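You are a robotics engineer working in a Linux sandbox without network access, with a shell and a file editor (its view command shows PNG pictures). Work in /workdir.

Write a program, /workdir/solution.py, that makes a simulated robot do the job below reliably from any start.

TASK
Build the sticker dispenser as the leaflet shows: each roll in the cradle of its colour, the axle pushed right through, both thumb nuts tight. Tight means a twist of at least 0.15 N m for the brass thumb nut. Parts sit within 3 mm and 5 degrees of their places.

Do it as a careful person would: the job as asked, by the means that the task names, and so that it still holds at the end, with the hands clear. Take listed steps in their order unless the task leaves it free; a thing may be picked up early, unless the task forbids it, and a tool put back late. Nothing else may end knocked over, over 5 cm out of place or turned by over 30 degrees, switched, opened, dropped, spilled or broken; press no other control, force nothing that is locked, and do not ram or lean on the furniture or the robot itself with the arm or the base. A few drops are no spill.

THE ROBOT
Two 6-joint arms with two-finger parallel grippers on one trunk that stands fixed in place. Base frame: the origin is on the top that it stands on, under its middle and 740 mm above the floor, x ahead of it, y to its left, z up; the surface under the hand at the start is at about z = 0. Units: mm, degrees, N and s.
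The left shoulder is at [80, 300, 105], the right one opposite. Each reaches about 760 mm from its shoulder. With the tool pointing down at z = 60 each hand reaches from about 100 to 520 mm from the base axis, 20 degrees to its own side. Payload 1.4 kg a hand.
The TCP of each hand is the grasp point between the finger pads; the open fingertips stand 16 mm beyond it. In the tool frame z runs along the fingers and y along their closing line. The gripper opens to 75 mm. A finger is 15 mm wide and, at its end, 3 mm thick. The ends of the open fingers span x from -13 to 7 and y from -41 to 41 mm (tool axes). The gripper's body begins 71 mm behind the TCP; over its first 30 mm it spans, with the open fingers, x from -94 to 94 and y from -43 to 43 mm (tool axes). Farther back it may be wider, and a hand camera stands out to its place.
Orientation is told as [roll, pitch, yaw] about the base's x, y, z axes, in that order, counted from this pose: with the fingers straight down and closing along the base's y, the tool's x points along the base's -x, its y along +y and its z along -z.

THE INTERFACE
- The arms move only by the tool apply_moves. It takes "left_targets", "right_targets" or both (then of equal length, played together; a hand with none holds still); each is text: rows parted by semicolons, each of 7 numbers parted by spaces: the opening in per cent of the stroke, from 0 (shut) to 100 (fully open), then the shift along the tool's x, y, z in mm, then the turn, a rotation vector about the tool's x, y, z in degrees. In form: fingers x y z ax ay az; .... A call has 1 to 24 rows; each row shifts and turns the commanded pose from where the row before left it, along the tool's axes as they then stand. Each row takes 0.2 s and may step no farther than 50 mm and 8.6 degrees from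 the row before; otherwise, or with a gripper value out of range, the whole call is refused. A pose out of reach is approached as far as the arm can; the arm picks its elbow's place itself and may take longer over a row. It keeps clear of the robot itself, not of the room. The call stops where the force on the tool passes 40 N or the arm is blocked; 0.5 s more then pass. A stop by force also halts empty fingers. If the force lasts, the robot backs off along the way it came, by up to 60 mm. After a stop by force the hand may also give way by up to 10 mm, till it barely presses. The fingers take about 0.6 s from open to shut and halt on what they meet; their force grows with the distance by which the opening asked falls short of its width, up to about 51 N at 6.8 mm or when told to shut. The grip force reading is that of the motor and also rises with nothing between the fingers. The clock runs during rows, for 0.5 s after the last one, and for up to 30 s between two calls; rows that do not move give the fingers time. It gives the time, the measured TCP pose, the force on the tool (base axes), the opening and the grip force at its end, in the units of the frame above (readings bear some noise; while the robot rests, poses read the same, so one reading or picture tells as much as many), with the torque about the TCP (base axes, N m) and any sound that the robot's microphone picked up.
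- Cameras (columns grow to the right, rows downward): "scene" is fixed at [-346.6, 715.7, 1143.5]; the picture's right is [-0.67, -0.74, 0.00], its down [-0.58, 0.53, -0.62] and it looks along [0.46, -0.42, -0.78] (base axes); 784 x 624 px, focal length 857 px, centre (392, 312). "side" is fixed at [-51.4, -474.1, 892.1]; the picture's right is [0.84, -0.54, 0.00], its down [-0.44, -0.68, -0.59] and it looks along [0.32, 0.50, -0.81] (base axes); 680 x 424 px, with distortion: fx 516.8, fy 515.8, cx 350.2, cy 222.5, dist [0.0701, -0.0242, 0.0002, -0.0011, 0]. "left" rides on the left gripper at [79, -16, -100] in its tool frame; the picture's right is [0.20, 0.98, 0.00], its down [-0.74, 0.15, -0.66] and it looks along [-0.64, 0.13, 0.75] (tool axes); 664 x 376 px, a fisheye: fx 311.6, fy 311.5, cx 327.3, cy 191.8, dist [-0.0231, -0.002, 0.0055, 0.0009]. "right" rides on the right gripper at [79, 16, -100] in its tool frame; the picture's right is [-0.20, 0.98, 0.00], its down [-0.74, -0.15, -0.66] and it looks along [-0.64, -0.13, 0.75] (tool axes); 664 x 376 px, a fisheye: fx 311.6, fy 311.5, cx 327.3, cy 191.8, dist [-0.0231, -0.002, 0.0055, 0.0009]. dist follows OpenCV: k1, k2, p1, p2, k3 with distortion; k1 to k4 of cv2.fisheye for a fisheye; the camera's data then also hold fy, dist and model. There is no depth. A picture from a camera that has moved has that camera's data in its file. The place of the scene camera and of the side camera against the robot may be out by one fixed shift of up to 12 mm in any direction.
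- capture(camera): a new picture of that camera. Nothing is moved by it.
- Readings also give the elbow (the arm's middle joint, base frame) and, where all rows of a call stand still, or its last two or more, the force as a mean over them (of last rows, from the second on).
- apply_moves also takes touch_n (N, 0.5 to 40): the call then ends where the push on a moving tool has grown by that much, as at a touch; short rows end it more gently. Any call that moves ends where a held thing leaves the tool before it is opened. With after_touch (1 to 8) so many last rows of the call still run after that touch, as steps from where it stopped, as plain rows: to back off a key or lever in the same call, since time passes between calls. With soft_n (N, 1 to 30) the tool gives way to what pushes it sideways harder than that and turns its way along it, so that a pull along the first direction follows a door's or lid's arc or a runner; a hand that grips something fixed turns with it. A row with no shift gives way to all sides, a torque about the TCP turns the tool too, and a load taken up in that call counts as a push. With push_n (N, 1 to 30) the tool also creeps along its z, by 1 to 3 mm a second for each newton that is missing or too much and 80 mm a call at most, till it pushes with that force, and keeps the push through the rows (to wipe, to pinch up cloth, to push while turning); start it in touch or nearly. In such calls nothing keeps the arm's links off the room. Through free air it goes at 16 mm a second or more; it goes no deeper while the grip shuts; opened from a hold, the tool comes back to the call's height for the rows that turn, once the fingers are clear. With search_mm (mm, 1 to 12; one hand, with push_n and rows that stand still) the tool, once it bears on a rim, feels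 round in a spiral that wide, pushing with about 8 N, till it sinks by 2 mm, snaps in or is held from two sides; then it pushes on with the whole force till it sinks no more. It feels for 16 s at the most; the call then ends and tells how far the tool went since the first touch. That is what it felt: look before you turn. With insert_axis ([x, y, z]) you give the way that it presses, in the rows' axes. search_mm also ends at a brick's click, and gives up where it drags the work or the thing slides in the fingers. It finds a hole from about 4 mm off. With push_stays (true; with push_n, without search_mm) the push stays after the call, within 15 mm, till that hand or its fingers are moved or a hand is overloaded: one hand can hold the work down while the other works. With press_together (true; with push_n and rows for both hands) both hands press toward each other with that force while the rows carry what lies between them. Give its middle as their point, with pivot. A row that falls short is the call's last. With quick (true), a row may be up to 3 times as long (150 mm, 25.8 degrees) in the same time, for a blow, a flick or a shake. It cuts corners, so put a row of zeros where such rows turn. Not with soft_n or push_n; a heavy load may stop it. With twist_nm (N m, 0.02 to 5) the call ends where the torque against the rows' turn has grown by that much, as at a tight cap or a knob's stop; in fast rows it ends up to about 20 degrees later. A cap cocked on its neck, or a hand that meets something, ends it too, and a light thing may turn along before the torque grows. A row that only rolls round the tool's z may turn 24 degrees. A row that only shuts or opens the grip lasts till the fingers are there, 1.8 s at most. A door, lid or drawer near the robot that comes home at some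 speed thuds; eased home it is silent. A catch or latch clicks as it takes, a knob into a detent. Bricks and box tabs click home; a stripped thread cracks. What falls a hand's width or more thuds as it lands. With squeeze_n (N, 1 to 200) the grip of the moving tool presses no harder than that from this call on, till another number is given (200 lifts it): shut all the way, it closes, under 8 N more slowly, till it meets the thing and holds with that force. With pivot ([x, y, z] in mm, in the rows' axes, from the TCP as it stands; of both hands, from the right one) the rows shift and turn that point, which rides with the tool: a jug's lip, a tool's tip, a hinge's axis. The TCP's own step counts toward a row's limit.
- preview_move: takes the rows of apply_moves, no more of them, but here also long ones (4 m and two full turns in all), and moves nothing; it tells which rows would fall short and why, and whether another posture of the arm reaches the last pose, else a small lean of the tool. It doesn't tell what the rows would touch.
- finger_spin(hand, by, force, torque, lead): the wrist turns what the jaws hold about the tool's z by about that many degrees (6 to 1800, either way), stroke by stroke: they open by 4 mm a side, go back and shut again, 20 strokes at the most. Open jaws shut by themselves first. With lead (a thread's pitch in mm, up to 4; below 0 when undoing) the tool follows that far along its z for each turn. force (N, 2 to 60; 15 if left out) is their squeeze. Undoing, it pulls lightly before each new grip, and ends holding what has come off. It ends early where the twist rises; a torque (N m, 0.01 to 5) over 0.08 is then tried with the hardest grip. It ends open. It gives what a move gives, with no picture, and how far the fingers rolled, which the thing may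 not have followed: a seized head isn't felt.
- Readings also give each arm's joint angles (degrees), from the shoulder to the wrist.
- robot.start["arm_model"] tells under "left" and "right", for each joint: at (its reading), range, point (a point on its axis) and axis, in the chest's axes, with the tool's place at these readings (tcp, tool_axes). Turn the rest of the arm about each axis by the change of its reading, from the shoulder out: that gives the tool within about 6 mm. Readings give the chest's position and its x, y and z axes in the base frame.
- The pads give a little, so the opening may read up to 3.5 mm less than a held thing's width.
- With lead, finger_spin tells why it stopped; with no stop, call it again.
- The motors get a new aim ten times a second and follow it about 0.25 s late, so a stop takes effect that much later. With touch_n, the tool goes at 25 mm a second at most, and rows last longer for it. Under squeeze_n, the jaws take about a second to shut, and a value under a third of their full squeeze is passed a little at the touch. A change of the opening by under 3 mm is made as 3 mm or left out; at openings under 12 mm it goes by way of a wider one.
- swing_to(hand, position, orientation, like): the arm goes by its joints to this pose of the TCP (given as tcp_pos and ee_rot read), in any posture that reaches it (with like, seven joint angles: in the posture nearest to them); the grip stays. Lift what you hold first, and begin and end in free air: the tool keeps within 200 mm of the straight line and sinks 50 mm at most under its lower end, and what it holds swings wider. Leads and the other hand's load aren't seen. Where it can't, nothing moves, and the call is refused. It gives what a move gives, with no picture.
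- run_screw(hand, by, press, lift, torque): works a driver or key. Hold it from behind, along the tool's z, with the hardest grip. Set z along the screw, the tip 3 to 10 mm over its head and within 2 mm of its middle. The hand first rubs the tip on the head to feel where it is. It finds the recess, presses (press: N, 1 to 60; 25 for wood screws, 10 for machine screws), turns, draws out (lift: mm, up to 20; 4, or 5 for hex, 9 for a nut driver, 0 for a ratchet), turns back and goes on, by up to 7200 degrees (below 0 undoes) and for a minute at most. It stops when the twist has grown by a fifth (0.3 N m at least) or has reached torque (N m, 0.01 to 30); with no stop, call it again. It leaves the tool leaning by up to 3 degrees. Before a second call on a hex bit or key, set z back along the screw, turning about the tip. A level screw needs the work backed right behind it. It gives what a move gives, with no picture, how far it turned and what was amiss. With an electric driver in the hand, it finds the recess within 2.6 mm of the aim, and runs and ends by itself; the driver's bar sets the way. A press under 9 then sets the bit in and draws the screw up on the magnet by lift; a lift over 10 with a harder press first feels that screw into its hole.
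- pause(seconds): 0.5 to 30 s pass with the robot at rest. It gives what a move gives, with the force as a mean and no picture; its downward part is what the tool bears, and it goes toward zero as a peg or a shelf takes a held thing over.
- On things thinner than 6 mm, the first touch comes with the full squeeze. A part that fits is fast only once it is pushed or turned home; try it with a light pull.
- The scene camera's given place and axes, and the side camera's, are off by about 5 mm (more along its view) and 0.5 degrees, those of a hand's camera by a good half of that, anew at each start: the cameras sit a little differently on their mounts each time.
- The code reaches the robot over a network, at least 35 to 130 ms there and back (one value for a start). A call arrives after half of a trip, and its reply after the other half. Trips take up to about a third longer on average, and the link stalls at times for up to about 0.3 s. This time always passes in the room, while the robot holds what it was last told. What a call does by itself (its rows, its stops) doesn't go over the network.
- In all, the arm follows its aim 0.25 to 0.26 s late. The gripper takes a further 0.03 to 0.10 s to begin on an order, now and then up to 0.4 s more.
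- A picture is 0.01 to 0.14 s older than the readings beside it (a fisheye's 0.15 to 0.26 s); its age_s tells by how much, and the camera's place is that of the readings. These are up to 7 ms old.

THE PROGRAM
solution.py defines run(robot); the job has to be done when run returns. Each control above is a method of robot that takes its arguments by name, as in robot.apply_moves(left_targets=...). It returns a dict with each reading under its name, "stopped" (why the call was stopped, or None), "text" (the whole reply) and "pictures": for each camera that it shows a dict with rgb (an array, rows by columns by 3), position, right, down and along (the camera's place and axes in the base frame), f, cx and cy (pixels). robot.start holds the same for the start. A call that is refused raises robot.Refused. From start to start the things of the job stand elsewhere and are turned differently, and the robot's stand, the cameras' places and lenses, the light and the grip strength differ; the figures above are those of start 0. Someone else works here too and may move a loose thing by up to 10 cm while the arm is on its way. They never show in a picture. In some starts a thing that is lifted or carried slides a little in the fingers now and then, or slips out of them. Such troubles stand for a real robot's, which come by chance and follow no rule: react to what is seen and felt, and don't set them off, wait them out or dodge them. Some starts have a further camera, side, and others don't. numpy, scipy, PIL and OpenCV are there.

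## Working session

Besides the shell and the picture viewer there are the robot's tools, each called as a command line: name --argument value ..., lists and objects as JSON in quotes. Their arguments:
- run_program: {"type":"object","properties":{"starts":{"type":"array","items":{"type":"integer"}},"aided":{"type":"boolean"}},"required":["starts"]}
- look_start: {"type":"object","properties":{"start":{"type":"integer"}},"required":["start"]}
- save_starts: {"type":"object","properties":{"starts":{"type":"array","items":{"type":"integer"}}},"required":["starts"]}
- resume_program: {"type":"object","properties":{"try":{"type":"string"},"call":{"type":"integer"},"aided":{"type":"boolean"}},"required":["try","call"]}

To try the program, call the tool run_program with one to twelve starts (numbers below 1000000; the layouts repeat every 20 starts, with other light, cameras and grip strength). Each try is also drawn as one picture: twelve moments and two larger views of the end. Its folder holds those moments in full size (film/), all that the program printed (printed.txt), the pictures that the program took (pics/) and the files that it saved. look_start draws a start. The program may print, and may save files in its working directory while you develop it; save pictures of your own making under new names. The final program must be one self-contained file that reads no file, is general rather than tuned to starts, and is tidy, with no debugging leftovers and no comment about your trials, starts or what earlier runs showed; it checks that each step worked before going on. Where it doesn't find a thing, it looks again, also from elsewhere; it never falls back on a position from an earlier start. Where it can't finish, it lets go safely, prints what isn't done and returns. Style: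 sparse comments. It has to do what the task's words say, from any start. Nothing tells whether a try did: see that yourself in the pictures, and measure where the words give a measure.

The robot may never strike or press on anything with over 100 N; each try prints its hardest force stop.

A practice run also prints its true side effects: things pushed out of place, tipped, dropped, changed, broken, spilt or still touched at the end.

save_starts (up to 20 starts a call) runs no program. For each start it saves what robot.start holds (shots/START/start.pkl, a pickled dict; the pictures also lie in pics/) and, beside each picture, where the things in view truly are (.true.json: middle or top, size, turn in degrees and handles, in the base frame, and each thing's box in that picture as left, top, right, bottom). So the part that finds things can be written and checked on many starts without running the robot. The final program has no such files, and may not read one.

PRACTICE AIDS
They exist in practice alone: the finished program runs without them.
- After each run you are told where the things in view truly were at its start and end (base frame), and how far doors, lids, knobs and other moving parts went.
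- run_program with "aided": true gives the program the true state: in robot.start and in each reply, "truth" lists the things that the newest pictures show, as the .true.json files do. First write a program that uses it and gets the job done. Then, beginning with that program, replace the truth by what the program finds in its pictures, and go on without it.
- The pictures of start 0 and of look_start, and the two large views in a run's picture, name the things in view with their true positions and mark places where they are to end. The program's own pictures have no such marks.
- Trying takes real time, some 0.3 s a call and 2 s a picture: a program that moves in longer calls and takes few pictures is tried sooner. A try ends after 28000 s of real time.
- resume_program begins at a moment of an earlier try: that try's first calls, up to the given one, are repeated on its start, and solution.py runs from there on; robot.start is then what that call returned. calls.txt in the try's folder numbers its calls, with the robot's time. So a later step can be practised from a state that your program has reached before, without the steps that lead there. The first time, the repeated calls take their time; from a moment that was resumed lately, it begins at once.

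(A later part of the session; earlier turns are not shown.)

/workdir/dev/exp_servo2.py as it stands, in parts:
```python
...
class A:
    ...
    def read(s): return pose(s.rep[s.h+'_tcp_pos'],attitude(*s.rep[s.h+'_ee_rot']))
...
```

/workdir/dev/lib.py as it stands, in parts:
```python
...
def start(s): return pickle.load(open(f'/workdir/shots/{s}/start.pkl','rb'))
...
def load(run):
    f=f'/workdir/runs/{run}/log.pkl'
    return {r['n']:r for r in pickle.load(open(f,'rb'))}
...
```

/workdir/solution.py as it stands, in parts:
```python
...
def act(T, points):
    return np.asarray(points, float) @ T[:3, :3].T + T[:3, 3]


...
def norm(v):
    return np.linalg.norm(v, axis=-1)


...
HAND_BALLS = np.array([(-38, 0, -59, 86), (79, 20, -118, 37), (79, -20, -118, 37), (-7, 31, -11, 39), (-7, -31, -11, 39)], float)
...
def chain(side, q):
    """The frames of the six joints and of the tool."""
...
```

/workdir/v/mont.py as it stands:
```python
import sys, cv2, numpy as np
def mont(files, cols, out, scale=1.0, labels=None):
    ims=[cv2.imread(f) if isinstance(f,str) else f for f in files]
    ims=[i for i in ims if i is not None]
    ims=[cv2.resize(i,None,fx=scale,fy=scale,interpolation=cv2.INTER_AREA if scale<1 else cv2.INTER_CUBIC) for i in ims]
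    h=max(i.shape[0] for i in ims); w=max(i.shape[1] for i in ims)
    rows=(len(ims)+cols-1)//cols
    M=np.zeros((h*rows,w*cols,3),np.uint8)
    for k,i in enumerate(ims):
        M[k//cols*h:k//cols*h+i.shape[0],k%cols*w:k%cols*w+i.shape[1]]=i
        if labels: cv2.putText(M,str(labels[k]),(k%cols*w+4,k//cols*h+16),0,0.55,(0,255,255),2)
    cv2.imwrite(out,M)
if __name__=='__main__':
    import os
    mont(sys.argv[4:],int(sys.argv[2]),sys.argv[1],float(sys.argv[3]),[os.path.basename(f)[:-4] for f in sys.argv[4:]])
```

```bash
cd /workdir; for s in 26; do grep -E "EXP|STEP|halt |PLAN|Trying" runs/018_start$s/printed.txt | sed 's/\[2[0-9.]*, [-0-9.]*, [0-9.]*\] yaw [-0-9.]* tilt . |//; s/; the commanded.*//; s/  */ /g' | cut -c1-170; done
```

```text
PLAN peel bar left cost 1.1 final w 20 z [ 0. 0. -1.] [ 0. 0. -1.] 0.0s
PLAN thumb nut 1 right cost 1.9 final w 22 z [-0.16 0.05 -0.99] [-0.09 0.15 -0.98] 0.1s
EXP left z 54.7 turned 179 at [ 0.1 0.6 18.4] tq 0.1 F [2.5, -3.8, 0.9] w 19.4 [268.0, 94.0, 54.0] yaw 173.0 tilt 0
EXP left z 54.2 turned 179 at [-0.3 0.6 17.9] tq 0.09 F [3.2, -3.2, 0.5] w 19.4 [268.0, 94.0, 54.0] yaw -6.0 tilt 0
EXP left z 53.8 turned 179 at [ 0.3 0.2 18.1] tq 0.09 F [2.8, -2.2, 0.5] w 19.4 [268.0, 94.0, 53.0] yaw 174.0 tilt 0
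EXP left z 53.3 turned 179 at [-1.1 0.3 17.4] tq 0.1 F [-0.4, -0.4, 0.3] w 19.4 [268.0, 94.0, 53.0] yaw -6.0 tilt 0
EXP left z 52.8 turned 179 at [ 0.5 0.6 16.8] tq 0.1 F [0.5, -2.6, 0.6] w 19.4 [268.0, 94.0, 52.0] yaw 174.0 tilt 0
EXP left z 52.3 turned 179 at [ 0.7 0.6 16.7] tq 0.09 F [-1.6, -0.6, 0.4] w 19.4 [268.0, 94.0, 52.0] yaw -6.0 tilt 0
EXP left z 51.8 turned 179 at [ 0.8 0.5 15.9] tq 0.12 F [1.6, -4.7, 2.1] w 19.4 [268.0, 94.0, 51.0] yaw 174.0 tilt 0
EXP left z 51.3 turned 179 at [ 0.5 0.1 15.9] tq 0.14 F [-0.1, 0.8, -1.2] w 19.4 [268.0, 94.0, 51.0] yaw -6.0 tilt 0
EXP left z 50.9 turned 179 at [ 1.1 0.4 15.1] tq 0.09 F [3.6, -4.2, 2.2] w 19.4 [268.0, 94.0, 50.0] yaw 174.0 tilt 0
EXP left z 50.4 turned 179 at [-0.2 0.2 14.7] tq 0.11 F [-0.8, 0.8, -0.8] w 19.4 [268.0, 94.0, 50.0] yaw -6.0 tilt 0
EXP left z 49.9 turned 179 at [ 0.5 0.3 14. ] tq 0.14 F [2.0, -2.7, 1.5] w 19.4 [268.0, 94.0, 49.0] yaw 174.0 tilt 0
EXP left z 49.4 turned 179 at [-0.9 -0.5 13.3] tq 0.06 F [1.0, -1.4, 1.0] w 19.4 [268.0, 94.0, 49.0] yaw -6.0 tilt 0
 halt the left arm halted: stopped in row 3 (left hand): the torque grew by the amount asked
EXP left z 49.0 turned 14 at [-0.2 -0.1 12.8] tq -0.1 F [1.2, -0.9, 0.4] w 19.4 [268.0, 94.0, 49.0] yaw -20.0 tilt 0
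 halt the left arm halted: stopped in row 3 (left hand): the torque grew by the amount asked
EXP left z 49.0 turned 15 at [ 2.2 -0.3 13. ] tq -0.17 F [3.6, -1.9, 2.0] w 19.4 [268.0, 94.0, 49.0] yaw -23.0 tilt 0
 halt the left arm halted: stopped in row 3 (left hand): the torque grew by the amount asked
EXP left z 48.9 turned 16 at [ 0.6 -0.3 13. ] tq -0.15 F [2.1, -1.5, 0.7] w 19.4 [268.0, 94.0, 49.0] yaw -24.0 tilt 0
 STEP left z 49.0 turned 14 at [ 0. -0.5 13.6] tq 0.15 F [-2.7, 2.4, -0.1] w 19.4 [268.0, 95.0, 49.0] yaw -24.0 tilt 0
 STEP left z 49.0 turned 27 at [ 0.2 -0.8 13.6] tq 0.48 F [-3.2, 3.5, 0.3] w 19.4 [268.0, 95.0, 49.0] yaw -32.0 tilt 0
 STEP left z 49.0 turned 40 at [-0.1 -0.8 13.7] tq 0.72 F [-3.3, 2.5, -0.8] w 19.8 [268.0, 95.0, 49.0] yaw -41.0 tilt 0
 STEP left z 49.0 turned 57 at [ 0. -0.6 13.5] tq 0.49 F [-1.8, 2.0, -0.1] w 20.9 [268.0, 95.0, 49.0] yaw -42.0 tilt 0
 STEP left z 49.0 turned 75 at [ 0.7 -2. 13.5] tq 0.0 F [-0.1, -1.4, 1.7] w 19.8 [268.0, 95.0, 49.0] yaw -42.0 tilt 0
 STEP left z 49.0 turned 85 at [ 0.7 -2.9 13.9] tq 0.73 F [3.0, -4.1, 1.7] w 19.4 [268.0, 95.0, 49.0] yaw -43.0 tilt 0
 STEP left z 49.0 turned 12 at [ 0. -0.6 12.6] tq 0.49 F [-3.2, 3.3, 0.3] w 20.9 [268.0, 95.0, 49.0] yaw -43.0 tilt 0
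 STEP left z 49.0 turned 29 at [ 0.9 -0.4 12.9] tq 0.15 F [-3.0, 3.7, 0.0] w 19.8 [268.0, 95.0, 49.0] yaw -43.0 tilt 0
 STEP left z 49.0 turned 40 at [ 2. -1.4 12.9] tq 0.71 F [-3.3, 3.5, -0.7] w 19.4 [268.0, 95.0, 49.0] yaw -43.0 tilt 0
 STEP left z 49.0 turned 56 at [ 0.6 -1.1 12.6] tq 0.5 F [-2.1, 2.4, 0.7] w 20.9 [268.0, 95.0, 49.0] yaw -44.0 tilt 0
 STEP left z 49.0 turned 74 at [ 0.6 -1.7 12.9] tq 0.15 F [3.9, -3.6, -0.7] w 20.2 [268.0, 95.0, 49.0] yaw -44.0 tilt 0
 STEP left z 49.0 turned 85 at [ 0.6 -2.9 13. ] tq 0.65 F [3.2, -2.8, 2.0] w 19.4 [269.0, 95.0, 49.0] yaw -44.0 tilt 0
PLAN thumb nut 2 right cost 0.1 final w 22 z [ 0.03 -0.01 -1. ] [ 0. 0. -1.] 0.1s
EXP right z 55.0 turned 179 at [ 0.5 0.4 18.2] tq 0.13 F [5.3, 3.8, 1.1] w 20.9 [269.0, 95.0, 49.0] yaw -44.0 tilt 0
EXP right z 54.3 turned 179 at [ 0.7 0.6 18.1] tq 0.1 F [4.0, 2.3, 1.5] w 20.9 [269.0, 95.0, 49.0] yaw -44.0 tilt 0
EXP right z 53.8 turned 179 at [ 0.1 1.2 17.4] tq 0.09 F [4.6, 2.3, 0.6] w 20.9 [269.0, 95.0, 49.0] yaw -44.0 tilt 0
EXP right z 53.4 turned 179 at [ 0.1 1.4 17.2] tq 0.08 F [6.2, 2.9, 0.8] w 20.9 [269.0, 95.0, 49.0] yaw -44.0 tilt 0
EXP right z 52.9 turned 179 at [ 0.2 0.7 16.4] tq 0.07 F [3.4, 0.9, 0.5] w 20.9 [269.0, 95.0, 49.0] yaw -44.0 tilt 0
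EXP right z 52.3 turned 179 at [ 0.1 1.7 15.8] tq 0.11 F [4.3, 2.1, 0.7] w 20.9 [269.0, 95.0, 49.0] yaw -44.0 tilt 0
EXP right z 52.0 turned 179 at [ 0. 0.2 15.4] tq 0.09 F [3.9, 0.7, 1.8] w 20.5 [269.0, 95.0, 49.0] yaw -44.0 tilt 0
EXP right z 51.4 turned 179 at [ 0. 1.8 15.3] tq 0.13 F [4.2, 1.7, 1.3] w 20.5 [269.0, 94.0, 49.0] yaw -44.0 tilt 0
EXP right z 50.7 turned 179 at [ 0. 1.1 14.5] tq 0.08 F [4.5, 0.9, 1.3] w 19.4 [269.0, 94.0, 49.0] yaw -44.0 tilt 0
EXP right z 50.4 turned 179 at [ 0.2 0.3 13.9] tq 0.12 F [5.3, 2.7, 0.5] w 19.4 [269.0, 94.0, 49.0] yaw -44.0 tilt 0
EXP right z 49.9 turned 179 at [ 0.1 1.4 13.4] tq 0.15 F [4.3, 2.0, 1.1] w 19.4 [269.0, 94.0, 49.0] yaw -44.0 tilt 0
EXP right z 49.4 turned 179 at [ 0.3 1.6 13.4] tq 0.14 F [4.2, 2.2, 0.2] w 19.4 [268.0, 94.0, 49.0] yaw -44.0 tilt 0
 halt the right arm halted: stopped in row 5 (right hand): the torque grew by the amount asked
EXP right z 48.6 turned 30 at [-0.7 -1. 13.1] tq -0.11 F [1.3, 1.0, 0.6] w 19.4 [268.0, 95.0, 49.0] yaw -44.0 tilt 0
 halt the right arm halted: stopped in row 3 (right hand): the torque grew by the amount asked
EXP right z 48.8 turned 5 at [ 0.4 0.9 12.2] tq -0.14 F [2.4, 3.4, 0.7] w 20.5 [268.0, 95.0, 49.0] yaw -44.0 tilt 0
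 halt the right arm halted: stopped in row 2 (right hand): the torque grew by the amount asked
EXP right z 48.7 turned 1 at [ 0.7 -0.5 12.2] tq -0.08 F [2.5, 2.8, 1.1] w 19.4 [268.0, 95.0, 49.0] yaw -44.0 tilt 0
 STEP right z 48.8 turned 10 at [ 0.1 -0.9 13.1] tq 0.71 F [-2.6, -3.5, 0.4] w 19.8 [268.0, 95.0, 49.0] yaw -44.0 tilt 0
 STEP right z 48.8 turned 27 at [ 0.3 0.3 12.9] tq 0.5 F [-2.2, -1.4, 0.2] w 20.9 [269.0, 95.0, 49.0] yaw -44.0 tilt 0
 STEP right z 48.8 turned 44 at [ 1. 1.2 13. ] tq 0.11 F [-2.7, -2.5, 0.1] w 20.2 [269.0, 95.0, 49.0] yaw -44.0 tilt 0
 STEP right z 48.8 turned 55 at [ 2. 1.9 13.1] tq 0.68 F [-1.8, -1.4, 0.3] w 19.4 [269.0, 95.0, 49.0] yaw -44.0 tilt 0
 STEP right z 48.8 turned 72 at [ 3.1 1.4 12.9] tq 0.46 F [3.5, 2.3, 0.0] w 20.9 [269.0, 95.0, 49.0] yaw -44.0 tilt 0
 STEP right z 48.8 turned 89 at [ 1.5 0.5 13.1] tq 0.09 F [1.5, 1.4, 0.0] w 20.2 [269.0, 95.0, 49.0] yaw -44.0 tilt 0
 STEP right z 48.8 turned 11 at [ 0. 0.2 12.7] tq 0.62 F [-3.4, -2.0, 0.4] w 19.8 [269.0, 95.0, 49.0] yaw -44.0 tilt 0
 STEP right z 48.8 turned 26 at [ 0.3 0.3 12.6] tq 0.51 F [-3.2, -2.1, -0.4] w 20.9 [269.0, 95.0, 49.0] yaw -44.0 tilt 0
 STEP right z 48.8 turned 44 at [ 1.1 1.2 12.6] tq 0.19 F [-4.5, -2.0, 0.0] w 20.2 [269.0, 95.0, 49.0] yaw -44.0 tilt 0
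 STEP right z 48.8 turned 56 at [ 2.2 2.2 12.4] tq 0.68 F [-3.3, -2.2, 0.4] w 19.4 [269.0, 95.0, 49.0] yaw -44.0 tilt 0
 STEP right z 48.8 turned 72 at [ 2.3 1.2 12.4] tq 0.51 F [2.9, 3.7, 0.5] w 20.9 [269.0, 95.0, 49.0] yaw -44.0 tilt 0
 STEP right z 48.8 turned 89 at [ 1.2 0.3 12.6] tq 0.16 F [3.0, 2.1, 1.0] w 20.2 [269.0, 95.0, 49.0] yaw -44.0 tilt 0
```

```bash
cd /workdir; for s in 22 21; do echo == $s; grep -E "EXP|STEP|halt |PLAN th|Trying" runs/018_start$s/printed.txt | awk '/EXP/&&/turned 1[78][0-9]/{n++; next} /halt/{printf "H(%s) ", $(NF-1)==""?"":$8; next} /EXP|STEP/{for(i=1;i<=NF;i++){if($i=="tq")t=$(i+1); if($i=="yaw")y=$(i+1); if($i=="turned")a=$(i+1)} printf "%s%s z%s a%s t%s y%s; ", (n?"["n" full] ":""), substr($1,1,1), $4, a,t,y; n=0; next} {print "\n" substr($0,1,60)}'; echo; done
```

```text
== 22

PLAN thumb nut 1 right cost 2.1 final w 22 z [-0.18 -0.05 -0
H(row) [12 full] E z49.1 a7 t-0.19 y-90.0; H(row) E z48.9 a9 t-0.23 y-90.0; H(row) E z49.2 a11 t-0.15 y-90.0; S z49.1 a13 t0.33 y-90.0; S z49.1 a26 t0.62 y-90.0; S z49.1 a42 t0.49 y-90.0; S z49.1 a59 t0.13 y-90.0; S z49.1 a71 t0.57 y-90.0; S z49.1 a86 t0.5 y-90.0; S z48.9 a14 t0.21 y-90.0; S z48.9 a27 t0.43 y-90.0; S z48.9 a42 t0.52 y-90.0; S z48.9 a59 t0.18 y-90.0; S z48.9 a72 t0.45 y-90.0; S z48.9 a86 t0.54 y-90.0; 
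PLAN thumb nut 2 right cost 0.1 final w 22 z [-0. -0. -1.] [
H(row) [12 full] E z49.3 a34 t-0.12 y-41.0; H(row) E z49.2 a5 t-0.05 y-50.0; H(row) E z49.1 a3 t-0.31 y-56.0; S z49.2 a11 t0.6 y-59.0; S z49.2 a26 t0.57 y-62.0; S z49.2 a44 t0.22 y-62.0; S z49.2 a57 t0.43 y-62.0; S z49.2 a72 t0.56 y-62.0; S z49.2 a88 t0.24 y-62.0; H(of) H(row) E z49.0 a10 t-0.15 y-62.0; H(row) E z49.2 a11 t-0.09 y-62.0; H(row) E z49.2 a11 t-0.13 y-63.0; S z49.2 a12 t0.57 y-63.0; S z49.2 a26 t0.53 y-63.0; S z49.2 a44 t0.2 y-63.0; S z49.2 a57 t0.38 y-63.0; S z49.2 a72 t0.51 y-64.0; S z49.2 a88 t0.24 y-64.0; S z49.3 a12 t0.38 y-64.0; S z49.3 a26 t0.6 y-64.0; S z49.3 a44 t0.24 y-64.0; S z49.3 a58 t0.36 y-64.0; S z49.3 a71 t0.57 y-64.0; S z49.3 a89 t0.26 y-65.0; 
== 21

PLAN thumb nut 1 right cost 0.1 via [-112. -160.   18.] w 22

PLAN thumb nut 1 left cost 0.4 final w 22 z [ 0.  0. -1.] [ 
H(row) [12 full] E z49.1 a25 t-0.09 y-90.0; H(row) E z49.0 a5 t-0.17 y-90.0; H(row) E z49.0 a5 t-0.15 y-90.0; S z49.0 a12 t0.37 y-90.0; S z49.0 a29 t0.11 y-90.0; S z49.0 a41 t0.46 y-90.0; S z49.0 a56 t0.58 y-90.0; S z49.0 a73 t0.35 y-90.0; S z49.0 a89 t0.2 y-90.0; S z49.0 a11 t0.6 y-90.0; S z49.0 a27 t0.36 y-90.0; S z49.0 a44 t0.15 y-90.0; S z49.0 a56 t0.61 y-90.0; S z49.0 a73 t0.33 y-90.0; S z49.0 a89 t0.1 y-90.0; 
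PLAN thumb nut 2 right cost 0.1 final w 22 z [-0.01  0.   -1
H(row) [12 full] E z49.1 a20 t-0.08 y-26.0; H(row) E z49.1 a20 t-0.12 y-28.0; H(row) E z49.1 a24 t-0.21 y-32.0; S z49.0 a14 t0.16 y-32.0; S z49.0 a28 t0.39 y-34.0; S z49.0 a41 t0.62 y-45.0; S z49.0 a57 t0.49 y-46.0; S z49.0 a74 t0.18 y-46.0; S z49.0 a87 t0.55 y-47.0; S z48.9 a13 t0.43 y-47.0; S z48.9 a29 t0.16 y-47.0; S z48.9 a42 t0.46 y-47.0; S z48.9 a56 t0.51 y-47.0; S z48.9 a74 t0.19 y-48.0; S z48.9 a87 t0.49 y-48.0; 
```

```bash
cd /workdir; grep -n -B4 -A2 "can't take" runs/018_start22/printed.txt | cut -c1-220; python - <<'E'
import pickle,numpy as np
np.set_printoptions(precision=1,suppress=True,linewidth=200)
C=pickle.load(open('/workdir/runs/018_start22/calls.pkl','rb'))
R=[c for c in C if c['side']=='right']
print(np.max([c['cmd'] for c in R],0),np.min([c['cmd'] for c in R],0))
for i,c in enumerate(R):
    if i and c['t']>690 and c['t']<730: print(round(c['t']),c['by'],c['cmd'],c['q'],c['ja'])
s=pickle.load(open('/workdir/shots/22/start.pkl','rb'))
print([j['range'] for j in s['arm_model']['right']['joints']] if 'joints' in s['arm_model']['right'] else s['arm_model']['right'])
E
```

```text
283-  STEP right z 49.2 turned 44 at [-3.2 -4.5 12.1] tq 0.22 F [-2.8, -2.8, -1.0] w 20.2 [267.0, -83.0, 49.0] yaw -62.0 tilt 0 | [267.0, -83.0, 49.0] yaw -62.0 tilt 0
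284-  STEP right z 49.2 turned 57 at [-3.9 -3.7 12.2] tq 0.43 F [-3.4, -2.9, -0.1] w 19.6 [267.0, -83.0, 49.0] yaw -62.0 tilt 0 | [267.0, -83.0, 49.0] yaw -62.0 tilt 0
285-  STEP right z 49.2 turned 72 at [-4.3 -2.  12.5] tq 0.56 F [5.9, 5.5, 0.9] w 20.7 [267.0, -83.0, 49.0] yaw -62.0 tilt 0 | [267.0, -83.0, 49.0] yaw -62.0 tilt 0
286-  STEP right z 49.2 turned 88 at [-6.8 -1.2 12.2] tq 0.24 F [2.1, 4.3, 0.2] w 20.2 [267.0, -83.0, 49.0] yaw -62.0 tilt 0 | [267.0, -83.0, 49.0] yaw -62.0 tilt 0
287:    REPLY None ["right hand out of reach, approached as far as the arm can: row 1 (row 1: the arm can't take that pose from this posture; short by 0.0 mm and 4.0 degrees)"]
288-Trying again: the right arm halted: out of reach.
289-    opening 37 -> 37.3 0.3
[ 86.3  41.9 131.7  84.5  16.2  58.2] [ -20.3  -20.6   53.    51.4  -40.4 -113. ]
695 _exp [  38.3    4.2  114.1   62.3    1.2 -108.7] [  38.2    4.9  113.8   62.2    1.  -108.3] [38.2, 4.9, 0.0, 113.8, 62.2, 89.0, 108.3]
696 g [  38.3    4.2  114.1   62.3    1.2 -108.7] [  38.5    4.9  113.8   62.2    1.  -108.4] [38.4, 4.9, 0.0, 113.8, 62.2, 88.9, 108.4]
697 advance [  38.3    4.2  114.1   62.3    1.2 -108.7] [  38.4    4.6  113.9   62.2    1.1 -108.4] [38.4, 4.7, 0.0, 113.9, 62.2, 88.9, 108.4]
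702 follow [ 51.5  13.9 102.2  64.    1.8  51.3] [ 51.1  14.9 101.5  64.4   1.4  50.9] [51.1, 14.9, 0.0, 101.5, 64.4, 88.5, -50.9]
703 follow [ 52.1  13.  103.3  63.8   1.8  58.1] [ 51.9  13.9 102.8  64.2   1.4  57.6] [51.9, 13.9, 0.0, 102.8, 64.2, 88.6, -57.6]
704 advance [ 52.1  13.  103.3  63.8   1.8  58.1] [ 51.9  13.9 102.8  64.2   1.4  57.6] [51.9, 13.9, 0.0, 102.8, 64.2, 88.6, -57.6]
706 g [ 52.1  13.  103.3  63.8   1.8  58.1] [ 51.9  13.5 103.1  64.    1.5  57.7] [51.9, 13.6, 0.0, 103.1, 64.1, 88.5, -57.8]
708 _exp [  38.4    4.3  114.1   62.1    1.2 -108.6] [48.8 16.7 99.1 65.   0.8 26.8] [48.8, 16.8, 0.0, 99.1, 65.0, 89.2, -26.8]
710 g [48.8 16.7 99.1 65.   0.8 26.8] [48.8 16.8 99.1 65.   0.9 26.8] [48.8, 16.8, 0.0, 99.1, 65.0, 89.2, -26.7]
710 advance [48.8 16.7 99.1 65.   0.8 26.8] [48.8 16.8 99.1 65.   0.9 26.7] [48.8, 16.8, 0.0, 99.1, 65.0, 89.2, -26.7]
712 follow [ 52.1  13.  103.4  63.7   1.8  58.1] [ 52.   14.  102.6  64.2   1.4  57.5] [52.0, 14.0, 0.0, 102.6, 64.2, 88.6, -57.5]
714 advance [ 52.1  13.  103.4  63.7   1.8  58.1] [ 52.   13.9 102.7  64.1   1.4  57.5] [52.0, 14.0, 0.0, 102.7, 64.2, 88.6, -57.5]
715 g [ 52.1  13.  103.4  63.7   1.8  58.1] [ 52.   13.9 102.8  64.1   1.5  57.5] [52.0, 13.9, 0.0, 102.8, 64.2, 88.5, -57.5]
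716 _exp [  38.4    4.3  114.2   62.1    1.2 -108.7] [ 51.5  14.5 102.1  64.3   1.3  52.7] [51.5, 14.6, 0.0, 102.0, 64.3, 88.7, -52.8]
717 g [ 51.5  14.5 102.1  64.3   1.3  52.7] [ 51.5  14.6 102.   64.4   1.4  52.9] [51.5, 14.6, 0.0, 102.0, 64.4, 88.6, -52.9]
718 advance [ 51.5  14.5 102.1  64.3   1.3  52.7] [ 51.5  14.6 102.   64.4   1.4  52.9] [51.5, 14.6, 0.0, 102.0, 64.4, 88.6, -52.9]
719 follow [ 52.2  13.  103.4  63.6   1.6  58.1] [ 52.   13.9 103.   63.8   1.5  57.6] [52.1, 13.9, 0.0, 102.9, 63.9, 88.5, -57.6]
720 advance [ 52.2  13.  103.4  63.6   1.6  58.1] [ 52.1  13.9 103.   63.8   1.5  57.6] [52.1, 13.9, 0.0, 102.9, 63.9, 88.5, -57.6]
724 shake [ 51.9  13.6 102.9  64.    1.5  57.7] [ 52.   13.8 103.   64.2   1.5  57.7] [52.0, 13.8, 0.0, 103.0, 64.1, 88.5, -57.7]
725 g [ 51.9  13.6 102.9  64.    1.5  57.7] [ 52.   13.7 103.1  64.    1.4  57.8] [52.0, 13.8, 0.0, 103.0, 64.0, 88.6, -57.8]
726 _exp [  38.3    4.2  114.2   62.     1.2 -108.6] [ 51.8  14.1 102.6  64.1   1.4  55.1] [51.8, 14.1, 0.0, 102.6, 64.0, 88.6, -55.1]
727 g [ 51.8  14.1 102.6  64.1   1.4  55.1] [ 51.7  14.2 102.6  64.1   1.4  56. ] [51.7, 14.2, 0.0, 102.6, 64.1, 88.6, -56.0]
728 advance [ 51.8  14.1 102.6  64.1   1.4  55.1] [ 51.8  14.2 102.6  64.1   1.4  55.4] [51.8, 14.2, 0.0, 102.6, 64.1, 88.6, -55.5]
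729 follow [ 52.   13.  103.5  63.7   1.5  58.1] [ 51.9  13.9 102.9  64.1   1.4  57.6] [51.9, 13.9, 0.0, 102.9, 64.0, 88.6, -57.6]
730 advance [ 52.   13.  103.5  63.7   1.5  58.1] [ 51.9  13.9 102.9  64.1   1.4  57.6] [51.9, 13.9, 0.0, 102.9, 64.0, 88.6, -57.6]
{'at': [0.56, 26.31, 0.0, 73.78, 81.83, 89.39, -0.61], 'range': [[-148.0, 173.0], [-88.0, 118.0], [0.0, 0.0], [2.0, 175.0], [-88.0, 88.0], [2.0, 178.0], [-118.0, 118.0]], 'point': [[60.0, -300.0, -40.9], [80.0, -299.8, 0.0], [80.0, -299.8, 0.0], [197.0, -298.6, 236.7], [448.7, -296.2, 252.9], [485.7, -295.8, 177.6], [445.0, -295.9, 143.6]], 'axis': [[0.0, 0.0, 1.0], [-0.0098, 1.0, 0.0], [0.0, 0.0, 0.0], [-0.0098, 1.0, 0.0], [-0.0098, 1.0, 0.0], [-0.9994, -0.0097, 0.0335], [-0.0336, 0.0103, -0.9994]], 'slides': [False, False, False, False, False, False, False], 'tcp': [396.7, -295.4, 14.2], 'tool_axes': [[-0.9992, -0.0205, 0.0334], [-0.0201, 0.9997, 0.011], [-0.0336, 0.0103, -0.9994]]}
```

```bash
cd /workdir; cat > dev/t_arms.py <<'E'
exec(open('/workdir/dev/lib.py').read())
def balls(side,q):
    f=chain(side,q); out=[(f'h{k}',act(f[-1],b[:3]),b[3]) for k,b in enumerate(HAND_BALLS)]
    for name,i,j in (('up',1,2),('fore',2,3),('wrist',3,4)):
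        out+=[(name+str(k),p,0) for k,p in enumerate(np.linspace(f[i,:3,3],f[j,:3,3],9))]
    return out
for run,t0,t1 in (('016_start28',505,530),('016_start32',620,645),('016_start23',780,860)):
    C=pickle.load(open(f'/workdir/runs/{run}/calls.pkl','rb')); q={}
    print(run)
    for c in C:
        q[c['side']]=c['q']
        if t0<c['t']<t1 and norm(c['gap'][:3])>4:
            d=sorted((round(float(norm(a[1]-b[1])-a[2]-b[2])),a[0],b[0]) for a in balls('left',q['left']) for b in balls('right',q['right']))
            best={}
            for v,a,b in d: best.setdefault((a if a[0]=='h' else a[:2],b if b[0]=='h' else b[:2]),(v,a,b))
            print(round(c['t']),c['side'],c['gap'][:3].round(0),list(best.values())[:5])
E
python dev/t_arms.py | cut -c1-200; grep -l preview dev/*.py runs/*/solution.py | head
```

```text
016_start28
512 left [-5. -1.  5.] [(54, 'h0', 'h3'), (68, 'h0', 'h0'), (105, 'h0', 'h4'), (114, 'h0', 'h1'), (124, 'wrist4', 'h1')]
516 right [-148. -211.  105.] [(22, 'h0', 'h3'), (33, 'h0', 'h0'), (39, 'h0', 'h4'), (71, 'h0', 'h1'), (73, 'wrist2', 'h1')]
517 left [-7. -2.  6.] [(22, 'h0', 'h3'), (33, 'h0', 'h0'), (40, 'h0', 'h4'), (72, 'h0', 'h1'), (73, 'wrist2', 'h1')]
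518 left [ -0.  -0. -14.] [(22, 'h0', 'h3'), (33, 'h0', 'h0'), (40, 'h0', 'h4'), (72, 'h0', 'h1'), (73, 'wrist2', 'h1')]
518 left [ -0.  -0. -14.] [(22, 'h0', 'h3'), (33, 'h0', 'h0'), (40, 'h0', 'h4'), (72, 'h0', 'h1'), (73, 'wrist2', 'h1')]
519 left [ -0.  -0. -14.] [(22, 'h0', 'h3'), (33, 'h0', 'h0'), (40, 'h0', 'h4'), (72, 'h0', 'h1'), (73, 'wrist2', 'h1')]
520 left [  0.  -1. -14.] [(22, 'h0', 'h3'), (33, 'h0', 'h0'), (40, 'h0', 'h4'), (72, 'h0', 'h1'), (73, 'wrist2', 'h1')]
521 left [ -0.  -0. -14.] [(22, 'h0', 'h3'), (33, 'h0', 'h0'), (40, 'h0', 'h4'), (72, 'h0', 'h1'), (73, 'wrist2', 'h1')]
522 left [ -0.  -0. -14.] [(22, 'h0', 'h3'), (33, 'h0', 'h0'), (40, 'h0', 'h4'), (72, 'h0', 'h1'), (73, 'wrist2', 'h1')]
523 left [ -0.  -0. -14.] [(22, 'h0', 'h3'), (33, 'h0', 'h0'), (40, 'h0', 'h4'), (72, 'h0', 'h1'), (73, 'wrist2', 'h1')]
525 left [  1.   1. -10.] [(50, 'h0', 'h3'), (61, 'h0', 'h0'), (61, 'h0', 'h4'), (89, 'fore8', 'h1'), (89, 'wrist0', 'h1')]
526 left [ 3.  0. -5.] [(46, 'h0', 'h3'), (57, 'h0', 'h0'), (58, 'h0', 'h4'), (89, 'fore8', 'h1'), (89, 'wrist0', 'h1')]
528 left [  5.   2. -15.] [(39, 'h0', 'h3'), (48, 'h0', 'h0'), (54, 'h0', 'h4'), (79, 'h0', 'h1'), (87, 'h0', 'h2')]
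530 left [  2.   2. -12.] [(37, 'h0', 'h3'), (47, 'h0', 'h0'), (53, 'h0', 'h4'), (75, 'h0', 'h1'), (83, 'h0', 'h2')]
016_start32
621 left [-4. -1.  3.] [(311, 'h0', 'h0'), (312, 'h0', 'h3'), (369, 'h0', 'h1'), (372, 'h0', 'h4'), (382, 'wrist1', 'h0')]
622 left [-1. -3.  9.] [(316, 'h0', 'h0'), (316, 'h0', 'h3'), (375, 'h0', 'h1'), (376, 'h0', 'h4'), (382, 'wrist1', 'h0')]
624 left [ 1. -0.  7.] [(322, 'h0', 'h3'), (325, 'h0', 'h0'), (380, 'fore8', 'h0'), (380, 'wrist0', 'h0'), (381, 'h0', 'h4')]
626 left [1. 0. 7.] [(323, 'h0', 'h3'), (325, 'h0', 'h0'), (380, 'fore8', 'h0'), (380, 'wrist0', 'h0'), (381, 'h0', 'h4')]
633 left [-2. -1.  7.] [(59, 'h0', 'h3'), (73, 'h0', 'h0'), (111, 'h0', 'h4'), (122, 'h0', 'h1'), (129, 'wrist8', 'h0')]
638 right [-14. -46.  19.] [(10, 'h0', 'h0'), (21, 'h0', 'h4'), (21, 'h3', 'h0'), (28, 'h3', 'h4'), (65, 'h1', 'h4')]
640 left [-5. -2.  7.] [(10, 'h0', 'h0'), (21, 'h0', 'h4'), (22, 'h3', 'h0'), (28, 'h3', 'h4'), (65, 'h1', 'h4')]
640 left [ -0.  -0. -13.] [(10, 'h0', 'h0'), (21, 'h0', 'h4'), (22, 'h3', 'h0'), (28, 'h3', 'h4'), (65, 'h1', 'h4')]
641 left [ -0.  -0. -13.] [(10, 'h0', 'h0'), (21, 'h0', 'h4'), (22, 'h3', 'h0'), (28, 'h3', 'h4'), (65, 'h1', 'h4')]
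642 left [ -0.  -0. -13.] [(10, 'h0', 'h0'), (21, 'h0', 'h4'), (22, 'h3', 'h0'), (28, 'h3', 'h4'), (65, 'h1', 'h4')]
643 left [ -0.  -0. -13.] [(10, 'h0', 'h0'), (21, 'h0', 'h4'), (22, 'h3', 'h0'), (28, 'h3', 'h4'), (65, 'h1', 'h4')]
644 left [ -0.  -0. -14.] [(10, 'h0', 'h0'), (21, 'h0', 'h4'), (22, 'h3', 'h0'), (28, 'h3', 'h4'), (65, 'h1', 'h4')]
644 left [ -0.  -0. -14.] [(10, 'h0', 'h0'), (21, 'h0', 'h4'), (22, 'h3', 'h0'), (28, 'h3', 'h4'), (65, 'h1', 'h4')]
016_start23
780 right [ -1.  -3. -10.] [(19, 'h0', 'h0'), (25, 'h4', 'h0'), (34, 'h3', 'h0'), (93, 'h4', 'h3'), (99, 'h0', 'h3')]
781 right [ 1. -3. -9.] [(18, 'h0', 'h0'), (24, 'h4', 'h0'), (33, 'h3', 'h0'), (91, 'h4', 'h3'), (98, 'h0', 'h3')]
784 right [4. 0. 8.] [(21, 'h0', 'h0'), (26, 'h4', 'h0'), (34, 'h3', 'h0'), (96, 'h4', 'h3'), (103, 'h0', 'h3')]
786 right [4. 0. 6.] [(23, 'h0', 'h0'), (27, 'h4', 'h0'), (35, 'h3', 'h0'), (98, 'h4', 'h3'), (103, 'h0', 'wrist7')]
788 right [-1. -1. -8.] [(16, 'h0', 'h0'), (26, 'h4', 'h0'), (42, 'h3', 'h0'), (85, 'h4', 'h3'), (91, 'h0', 'h3')]
794 right [-0. -1. -8.] [(202, 'h4', 'h0'), (204, 'h0', 'h0'), (223, 'h2', 'h0'), (259, 'h1', 'h0'), (260, 'h3', 'h0')]
801 right [2. 1. 4.] [(546, 'h2', 'h1'), (554, 'h0', 'h0'), (556, 'h0', 'h1'), (556, 'h4', 'h0'), (561, 'h4', 'h1')]
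805 right [-1.  1. -6.] [(541, 'h2', 'h1'), (549, 'h0', 'h0'), (552, 'h0', 'h1'), (553, 'h4', 'h0'), (558, 'h4', 'h1')]
806 right [-1.  0. -4.] [(541, 'h2', 'h1'), (550, 'h0', 'h0'), (552, 'h0', 'h1'), (553, 'h4', 'h0'), (559, 'h4', 'h1')]
810 right [ 1. -4.  2.] [(186, 'h0', 'h0'), (186, 'h4', 'h0'), (205, 'h2', 'h0'), (242, 'h1', 'h0'), (245, 'h3', 'h0')]
817 left [3. 3. 2.] [(-11, 'h0', 'h0'), (2, 'h4', 'h0'), (14, 'h3', 'h0'), (64, 'h4', 'h3'), (69, 'h0', 'h3')]
820 right [ 2. -2.  3.] [(-7, 'h0', 'h0'), (4, 'h4', 'h0'), (13, 'h3', 'h0'), (71, 'h4', 'h3'), (77, 'h0', 'h3')]
828 right [ 0. 12. 40.] [(-9, 'h0', 'h0'), (0, 'h4', 'h0'), (6, 'h3', 'h0'), (68, 'h4', 'h3'), (74, 'h0', 'h3')]
843 right [1. 2. 8.] [(14, 'h0', 'h0'), (18, 'h4', 'h0'), (19, 'h3', 'h0'), (75, 'h0', 'wrist8'), (94, 'h0', 'fore8')]
845 right [-32. -47.  68.] [(-3, 'h3', 'h0'), (0, 'h0', 'h0'), (9, 'h4', 'h0'), (11, 'h0', 'wrist4'), (22, 'h0', 'fore8')]
846 right [-35. -59.  -2.] [(-4, 'h3', 'h0'), (0, 'h0', 'h0'), (8, 'h4', 'h0'), (10, 'h0', 'wrist5'), (22, 'h0', 'fore8')]
848 right [-35. -58.  -1.] [(-5, 'h3', 'h0'), (-1, 'h0', 'h0'), (8, 'h4', 'h0'), (10, 'h0', 'wrist5'), (22, 'h0', 'fore8')]
848 right [-34. -58.  -2.] [(-5, 'h3', 'h0'), (-1, 'h0', 'h0'), (8, 'h4', 'h0'), (10, 'h0', 'wrist4'), (22, 'h0', 'fore8')]
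850 right [-37. -71.   3.] [(2, 'h3', 'h0'), (3, 'h0', 'h0'), (9, 'h4', 'h0'), (15, 'h0', 'wrist4'), (26, 'h0', 'fore8')]
852 right [-23. -69.  24.] [(0, 'h0', 'h0'), (3, 'h3', 'h0'), (12, 'h4', 'h0'), (25, 'h0', 'wrist7'), (45, 'h0', 'fore8')]
853 right [-39. -62. -29.] [(0, 'h0', 'h0'), (3, 'h3', 'h0'), (11, 'h4', 'h0'), (25, 'h0', 'wrist7'), (45, 'h0', 'fore8')]
854 right [-38. -62. -29.] [(0, 'h0', 'h0'), (2, 'h3', 'h0'), (11, 'h4', 'h0'), (25, 'h0', 'wrist7'), (45, 'h0', 'fore8')]
859 right [-3. -5.  0.] [(180, 'h4', 'h0'), (187, 'h0', 'h0'), (191, 'h0', 'fore8'), (191, 'h0', 'wrist0'), (211, 'h4', 'wrist2')]
dev/dry.py
dev/exp_servo2.py
runs/007_start2/solution.py
runs/015_start0/solution.py
runs/015_start15/solution.py
runs/015_start2/solution.py
runs/016_start20/solution.py
runs/016_start21/solution.py
runs/016_start22/solution.py
runs/016_start23/solution.py
```

```bash
cd /workdir; python dev/rolls.py 016 plate | grep -v "n3 at" | cut -c1-150 | head -70; python dev/rolls.py 016 plate | grep -c "n3 at"
```

```text
== 016_start20
== 016_start21
plate 1 l  0.3 f w3 ly+0.0 hold 4.0,25.7 tilt 0 | n13 at 1.2,-1.3,-4.9 r-0,-0 hold 26.7,117.1 -> 3.4 -100.6 41.2  1.0 deg
plate 1 r  0.3 f w3 ly+0.0 !the plate 1 has moved.
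plate 1 l  0.3 f w3 ly+0.0 !the plate 1 has moved.
plate 1 r  3.0 f w3 ly+0.0 !1 is not where it was. ! plate 1 to its place. ! plate 1 to its place. ! plate 1 to its place. ! plate 1 to its place.
== 016_start22
plate 1 l  0.9 f w3 ly+0.0 hold 4.4,16.0 tilt 0 | n4 at 0.2,-0.1,-0.1 r-0,-0 hold 4.4,15.9 -> 0.1 -99.2 45.9  0.2 deg
plate 4 l  0.3 f w3 ly+0.0 hold 0.7,17.1 tilt -0 | n4 at -0.8,-0.5,0.1 r-0,0 hold 0.8,16.8 -> -0.8 -0.4 46.  0.1 deg
plate 6 l  0.0 f w3 ly+0.0 hold -1.3,17.3 tilt -1 | n4 at 0.0,-0.0,-0.3 r-0,0 hold -1.1,17.0 -> -0.2 66. 46.1  0.4 deg
== 016_start23
plate 1 l  0.1 f w3 ly+0.0 hold 0.1,17.6 tilt 0 | n5 at 0.1,-0.0,-0.4 r-0,0 hold 0.3,17.4 -> 0.1 -99.1 45.4  0.3 deg
plate 2 l  0.0 f w3 ly+0.0 hold -1.1,16.4 tilt -0 | n4 at -0.5,-0.1,-0.4 r-0,0 hold -1.0,16.3 -> -0.5 -66. 45.5  0.2 deg
plate 4 l  0.0 f w3 ly+0.0 hold 0.0,16.2 tilt -0 | n5 at 0.0,0.2,0.4 r-0,0 hold 0.1,16.1 -> -0.3 0.1 45.7  0.5 deg
== 016_start24
== 016_start25
plate 5 l  0.0 f w3 ly+0.0 hold -2.5,17.4 tilt -0 | n4 at -0.4,0.1,-0.5 r0,0 hold -2.4,17.3 -> -0. 33.1 45.4  0.3 deg
== 016_start26
plate 2 l  0.9 f w3 ly+0.0 hold 3.7,15.9 tilt 0 | n4 at -0.5,-0.4,0.0 r-0,-0 hold 3.9,15.7 -> 0.4 -66.1 45.7  0.2 deg
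== 016_start28
plate 2 l  0.0 f w3 ly+0.0 hold -1.3,16.8 tilt -0 | n4 at 0.0,-0.2,-0.3 r0,0 hold -1.2,16.6 -> 0. -66.2 45.6  0.5 deg
== 016_start32
plate 1 l  0.0 f w3 ly+0.0 hold -0.5,17.1 tilt -0 | n4 at -0.6,-0.0,-0.2 r0,-0 hold -0.4,16.9 -> -0.6 -99.1 46.  0.5 deg
plate 3 l  0.0 f w3 ly+0.0 hold 0.3,22.1 tilt -0 | n4 at -0.5,-0.1,1.4 r0,0 hold 0.3,22.1 -> -0.9 -33.3 46.9  0.8 deg
plate 6 l  0.2 f w3 ly+0.0 hold 0.5,16.0 tilt -0 | n4 at 0.3,-0.3,0.1 r0,0 hold 0.4,16.0 -> 0.2 66. 46.2  0.5 deg
== 016_start33
plate 1 l  0.1 f w3 ly+0.0 hold -1.0,16.9 tilt 0 | n4 at -0.3,-0.1,-0.2 r-0,0 hold -0.9,16.9 -> -0.3 -99.2 45.6  0.3 deg
plate 5 l  0.0 f w3 ly+0.0 hold -1.3,17.7 tilt -0 | n4 at -0.4,-0.1,-0.3 r0,0 hold -1.2,17.7 -> -0.4 32.9 45.6  0.3 deg
== 016_start35
== 016_start36
plate 2 l  3.0 f w3 ly+0.0 hold 4.3,15.0 tilt -0 | n5 at -0.0,-0.4,0.3 r-0,-0 hold 4.3,14.7 -> -0.2 -66.2 45.9  0.6 deg
plate 3 l  1.8 f w3 ly+0.0 hold 3.8,16.9 tilt 0 | n6 at -0.1,-0.1,0.4 r-0,-0 hold 3.9,16.4 -> 0.1 -33. 46.1  0.6 deg
plate 5 l  0.4 f w3 ly+0.0 hold 1.6,17.1 tilt -0 | n4 at -0.4,0.0,0.6 r-0,0 hold 1.6,17.0 -> -0.5 33.2 46.5  0.5 deg
62
```

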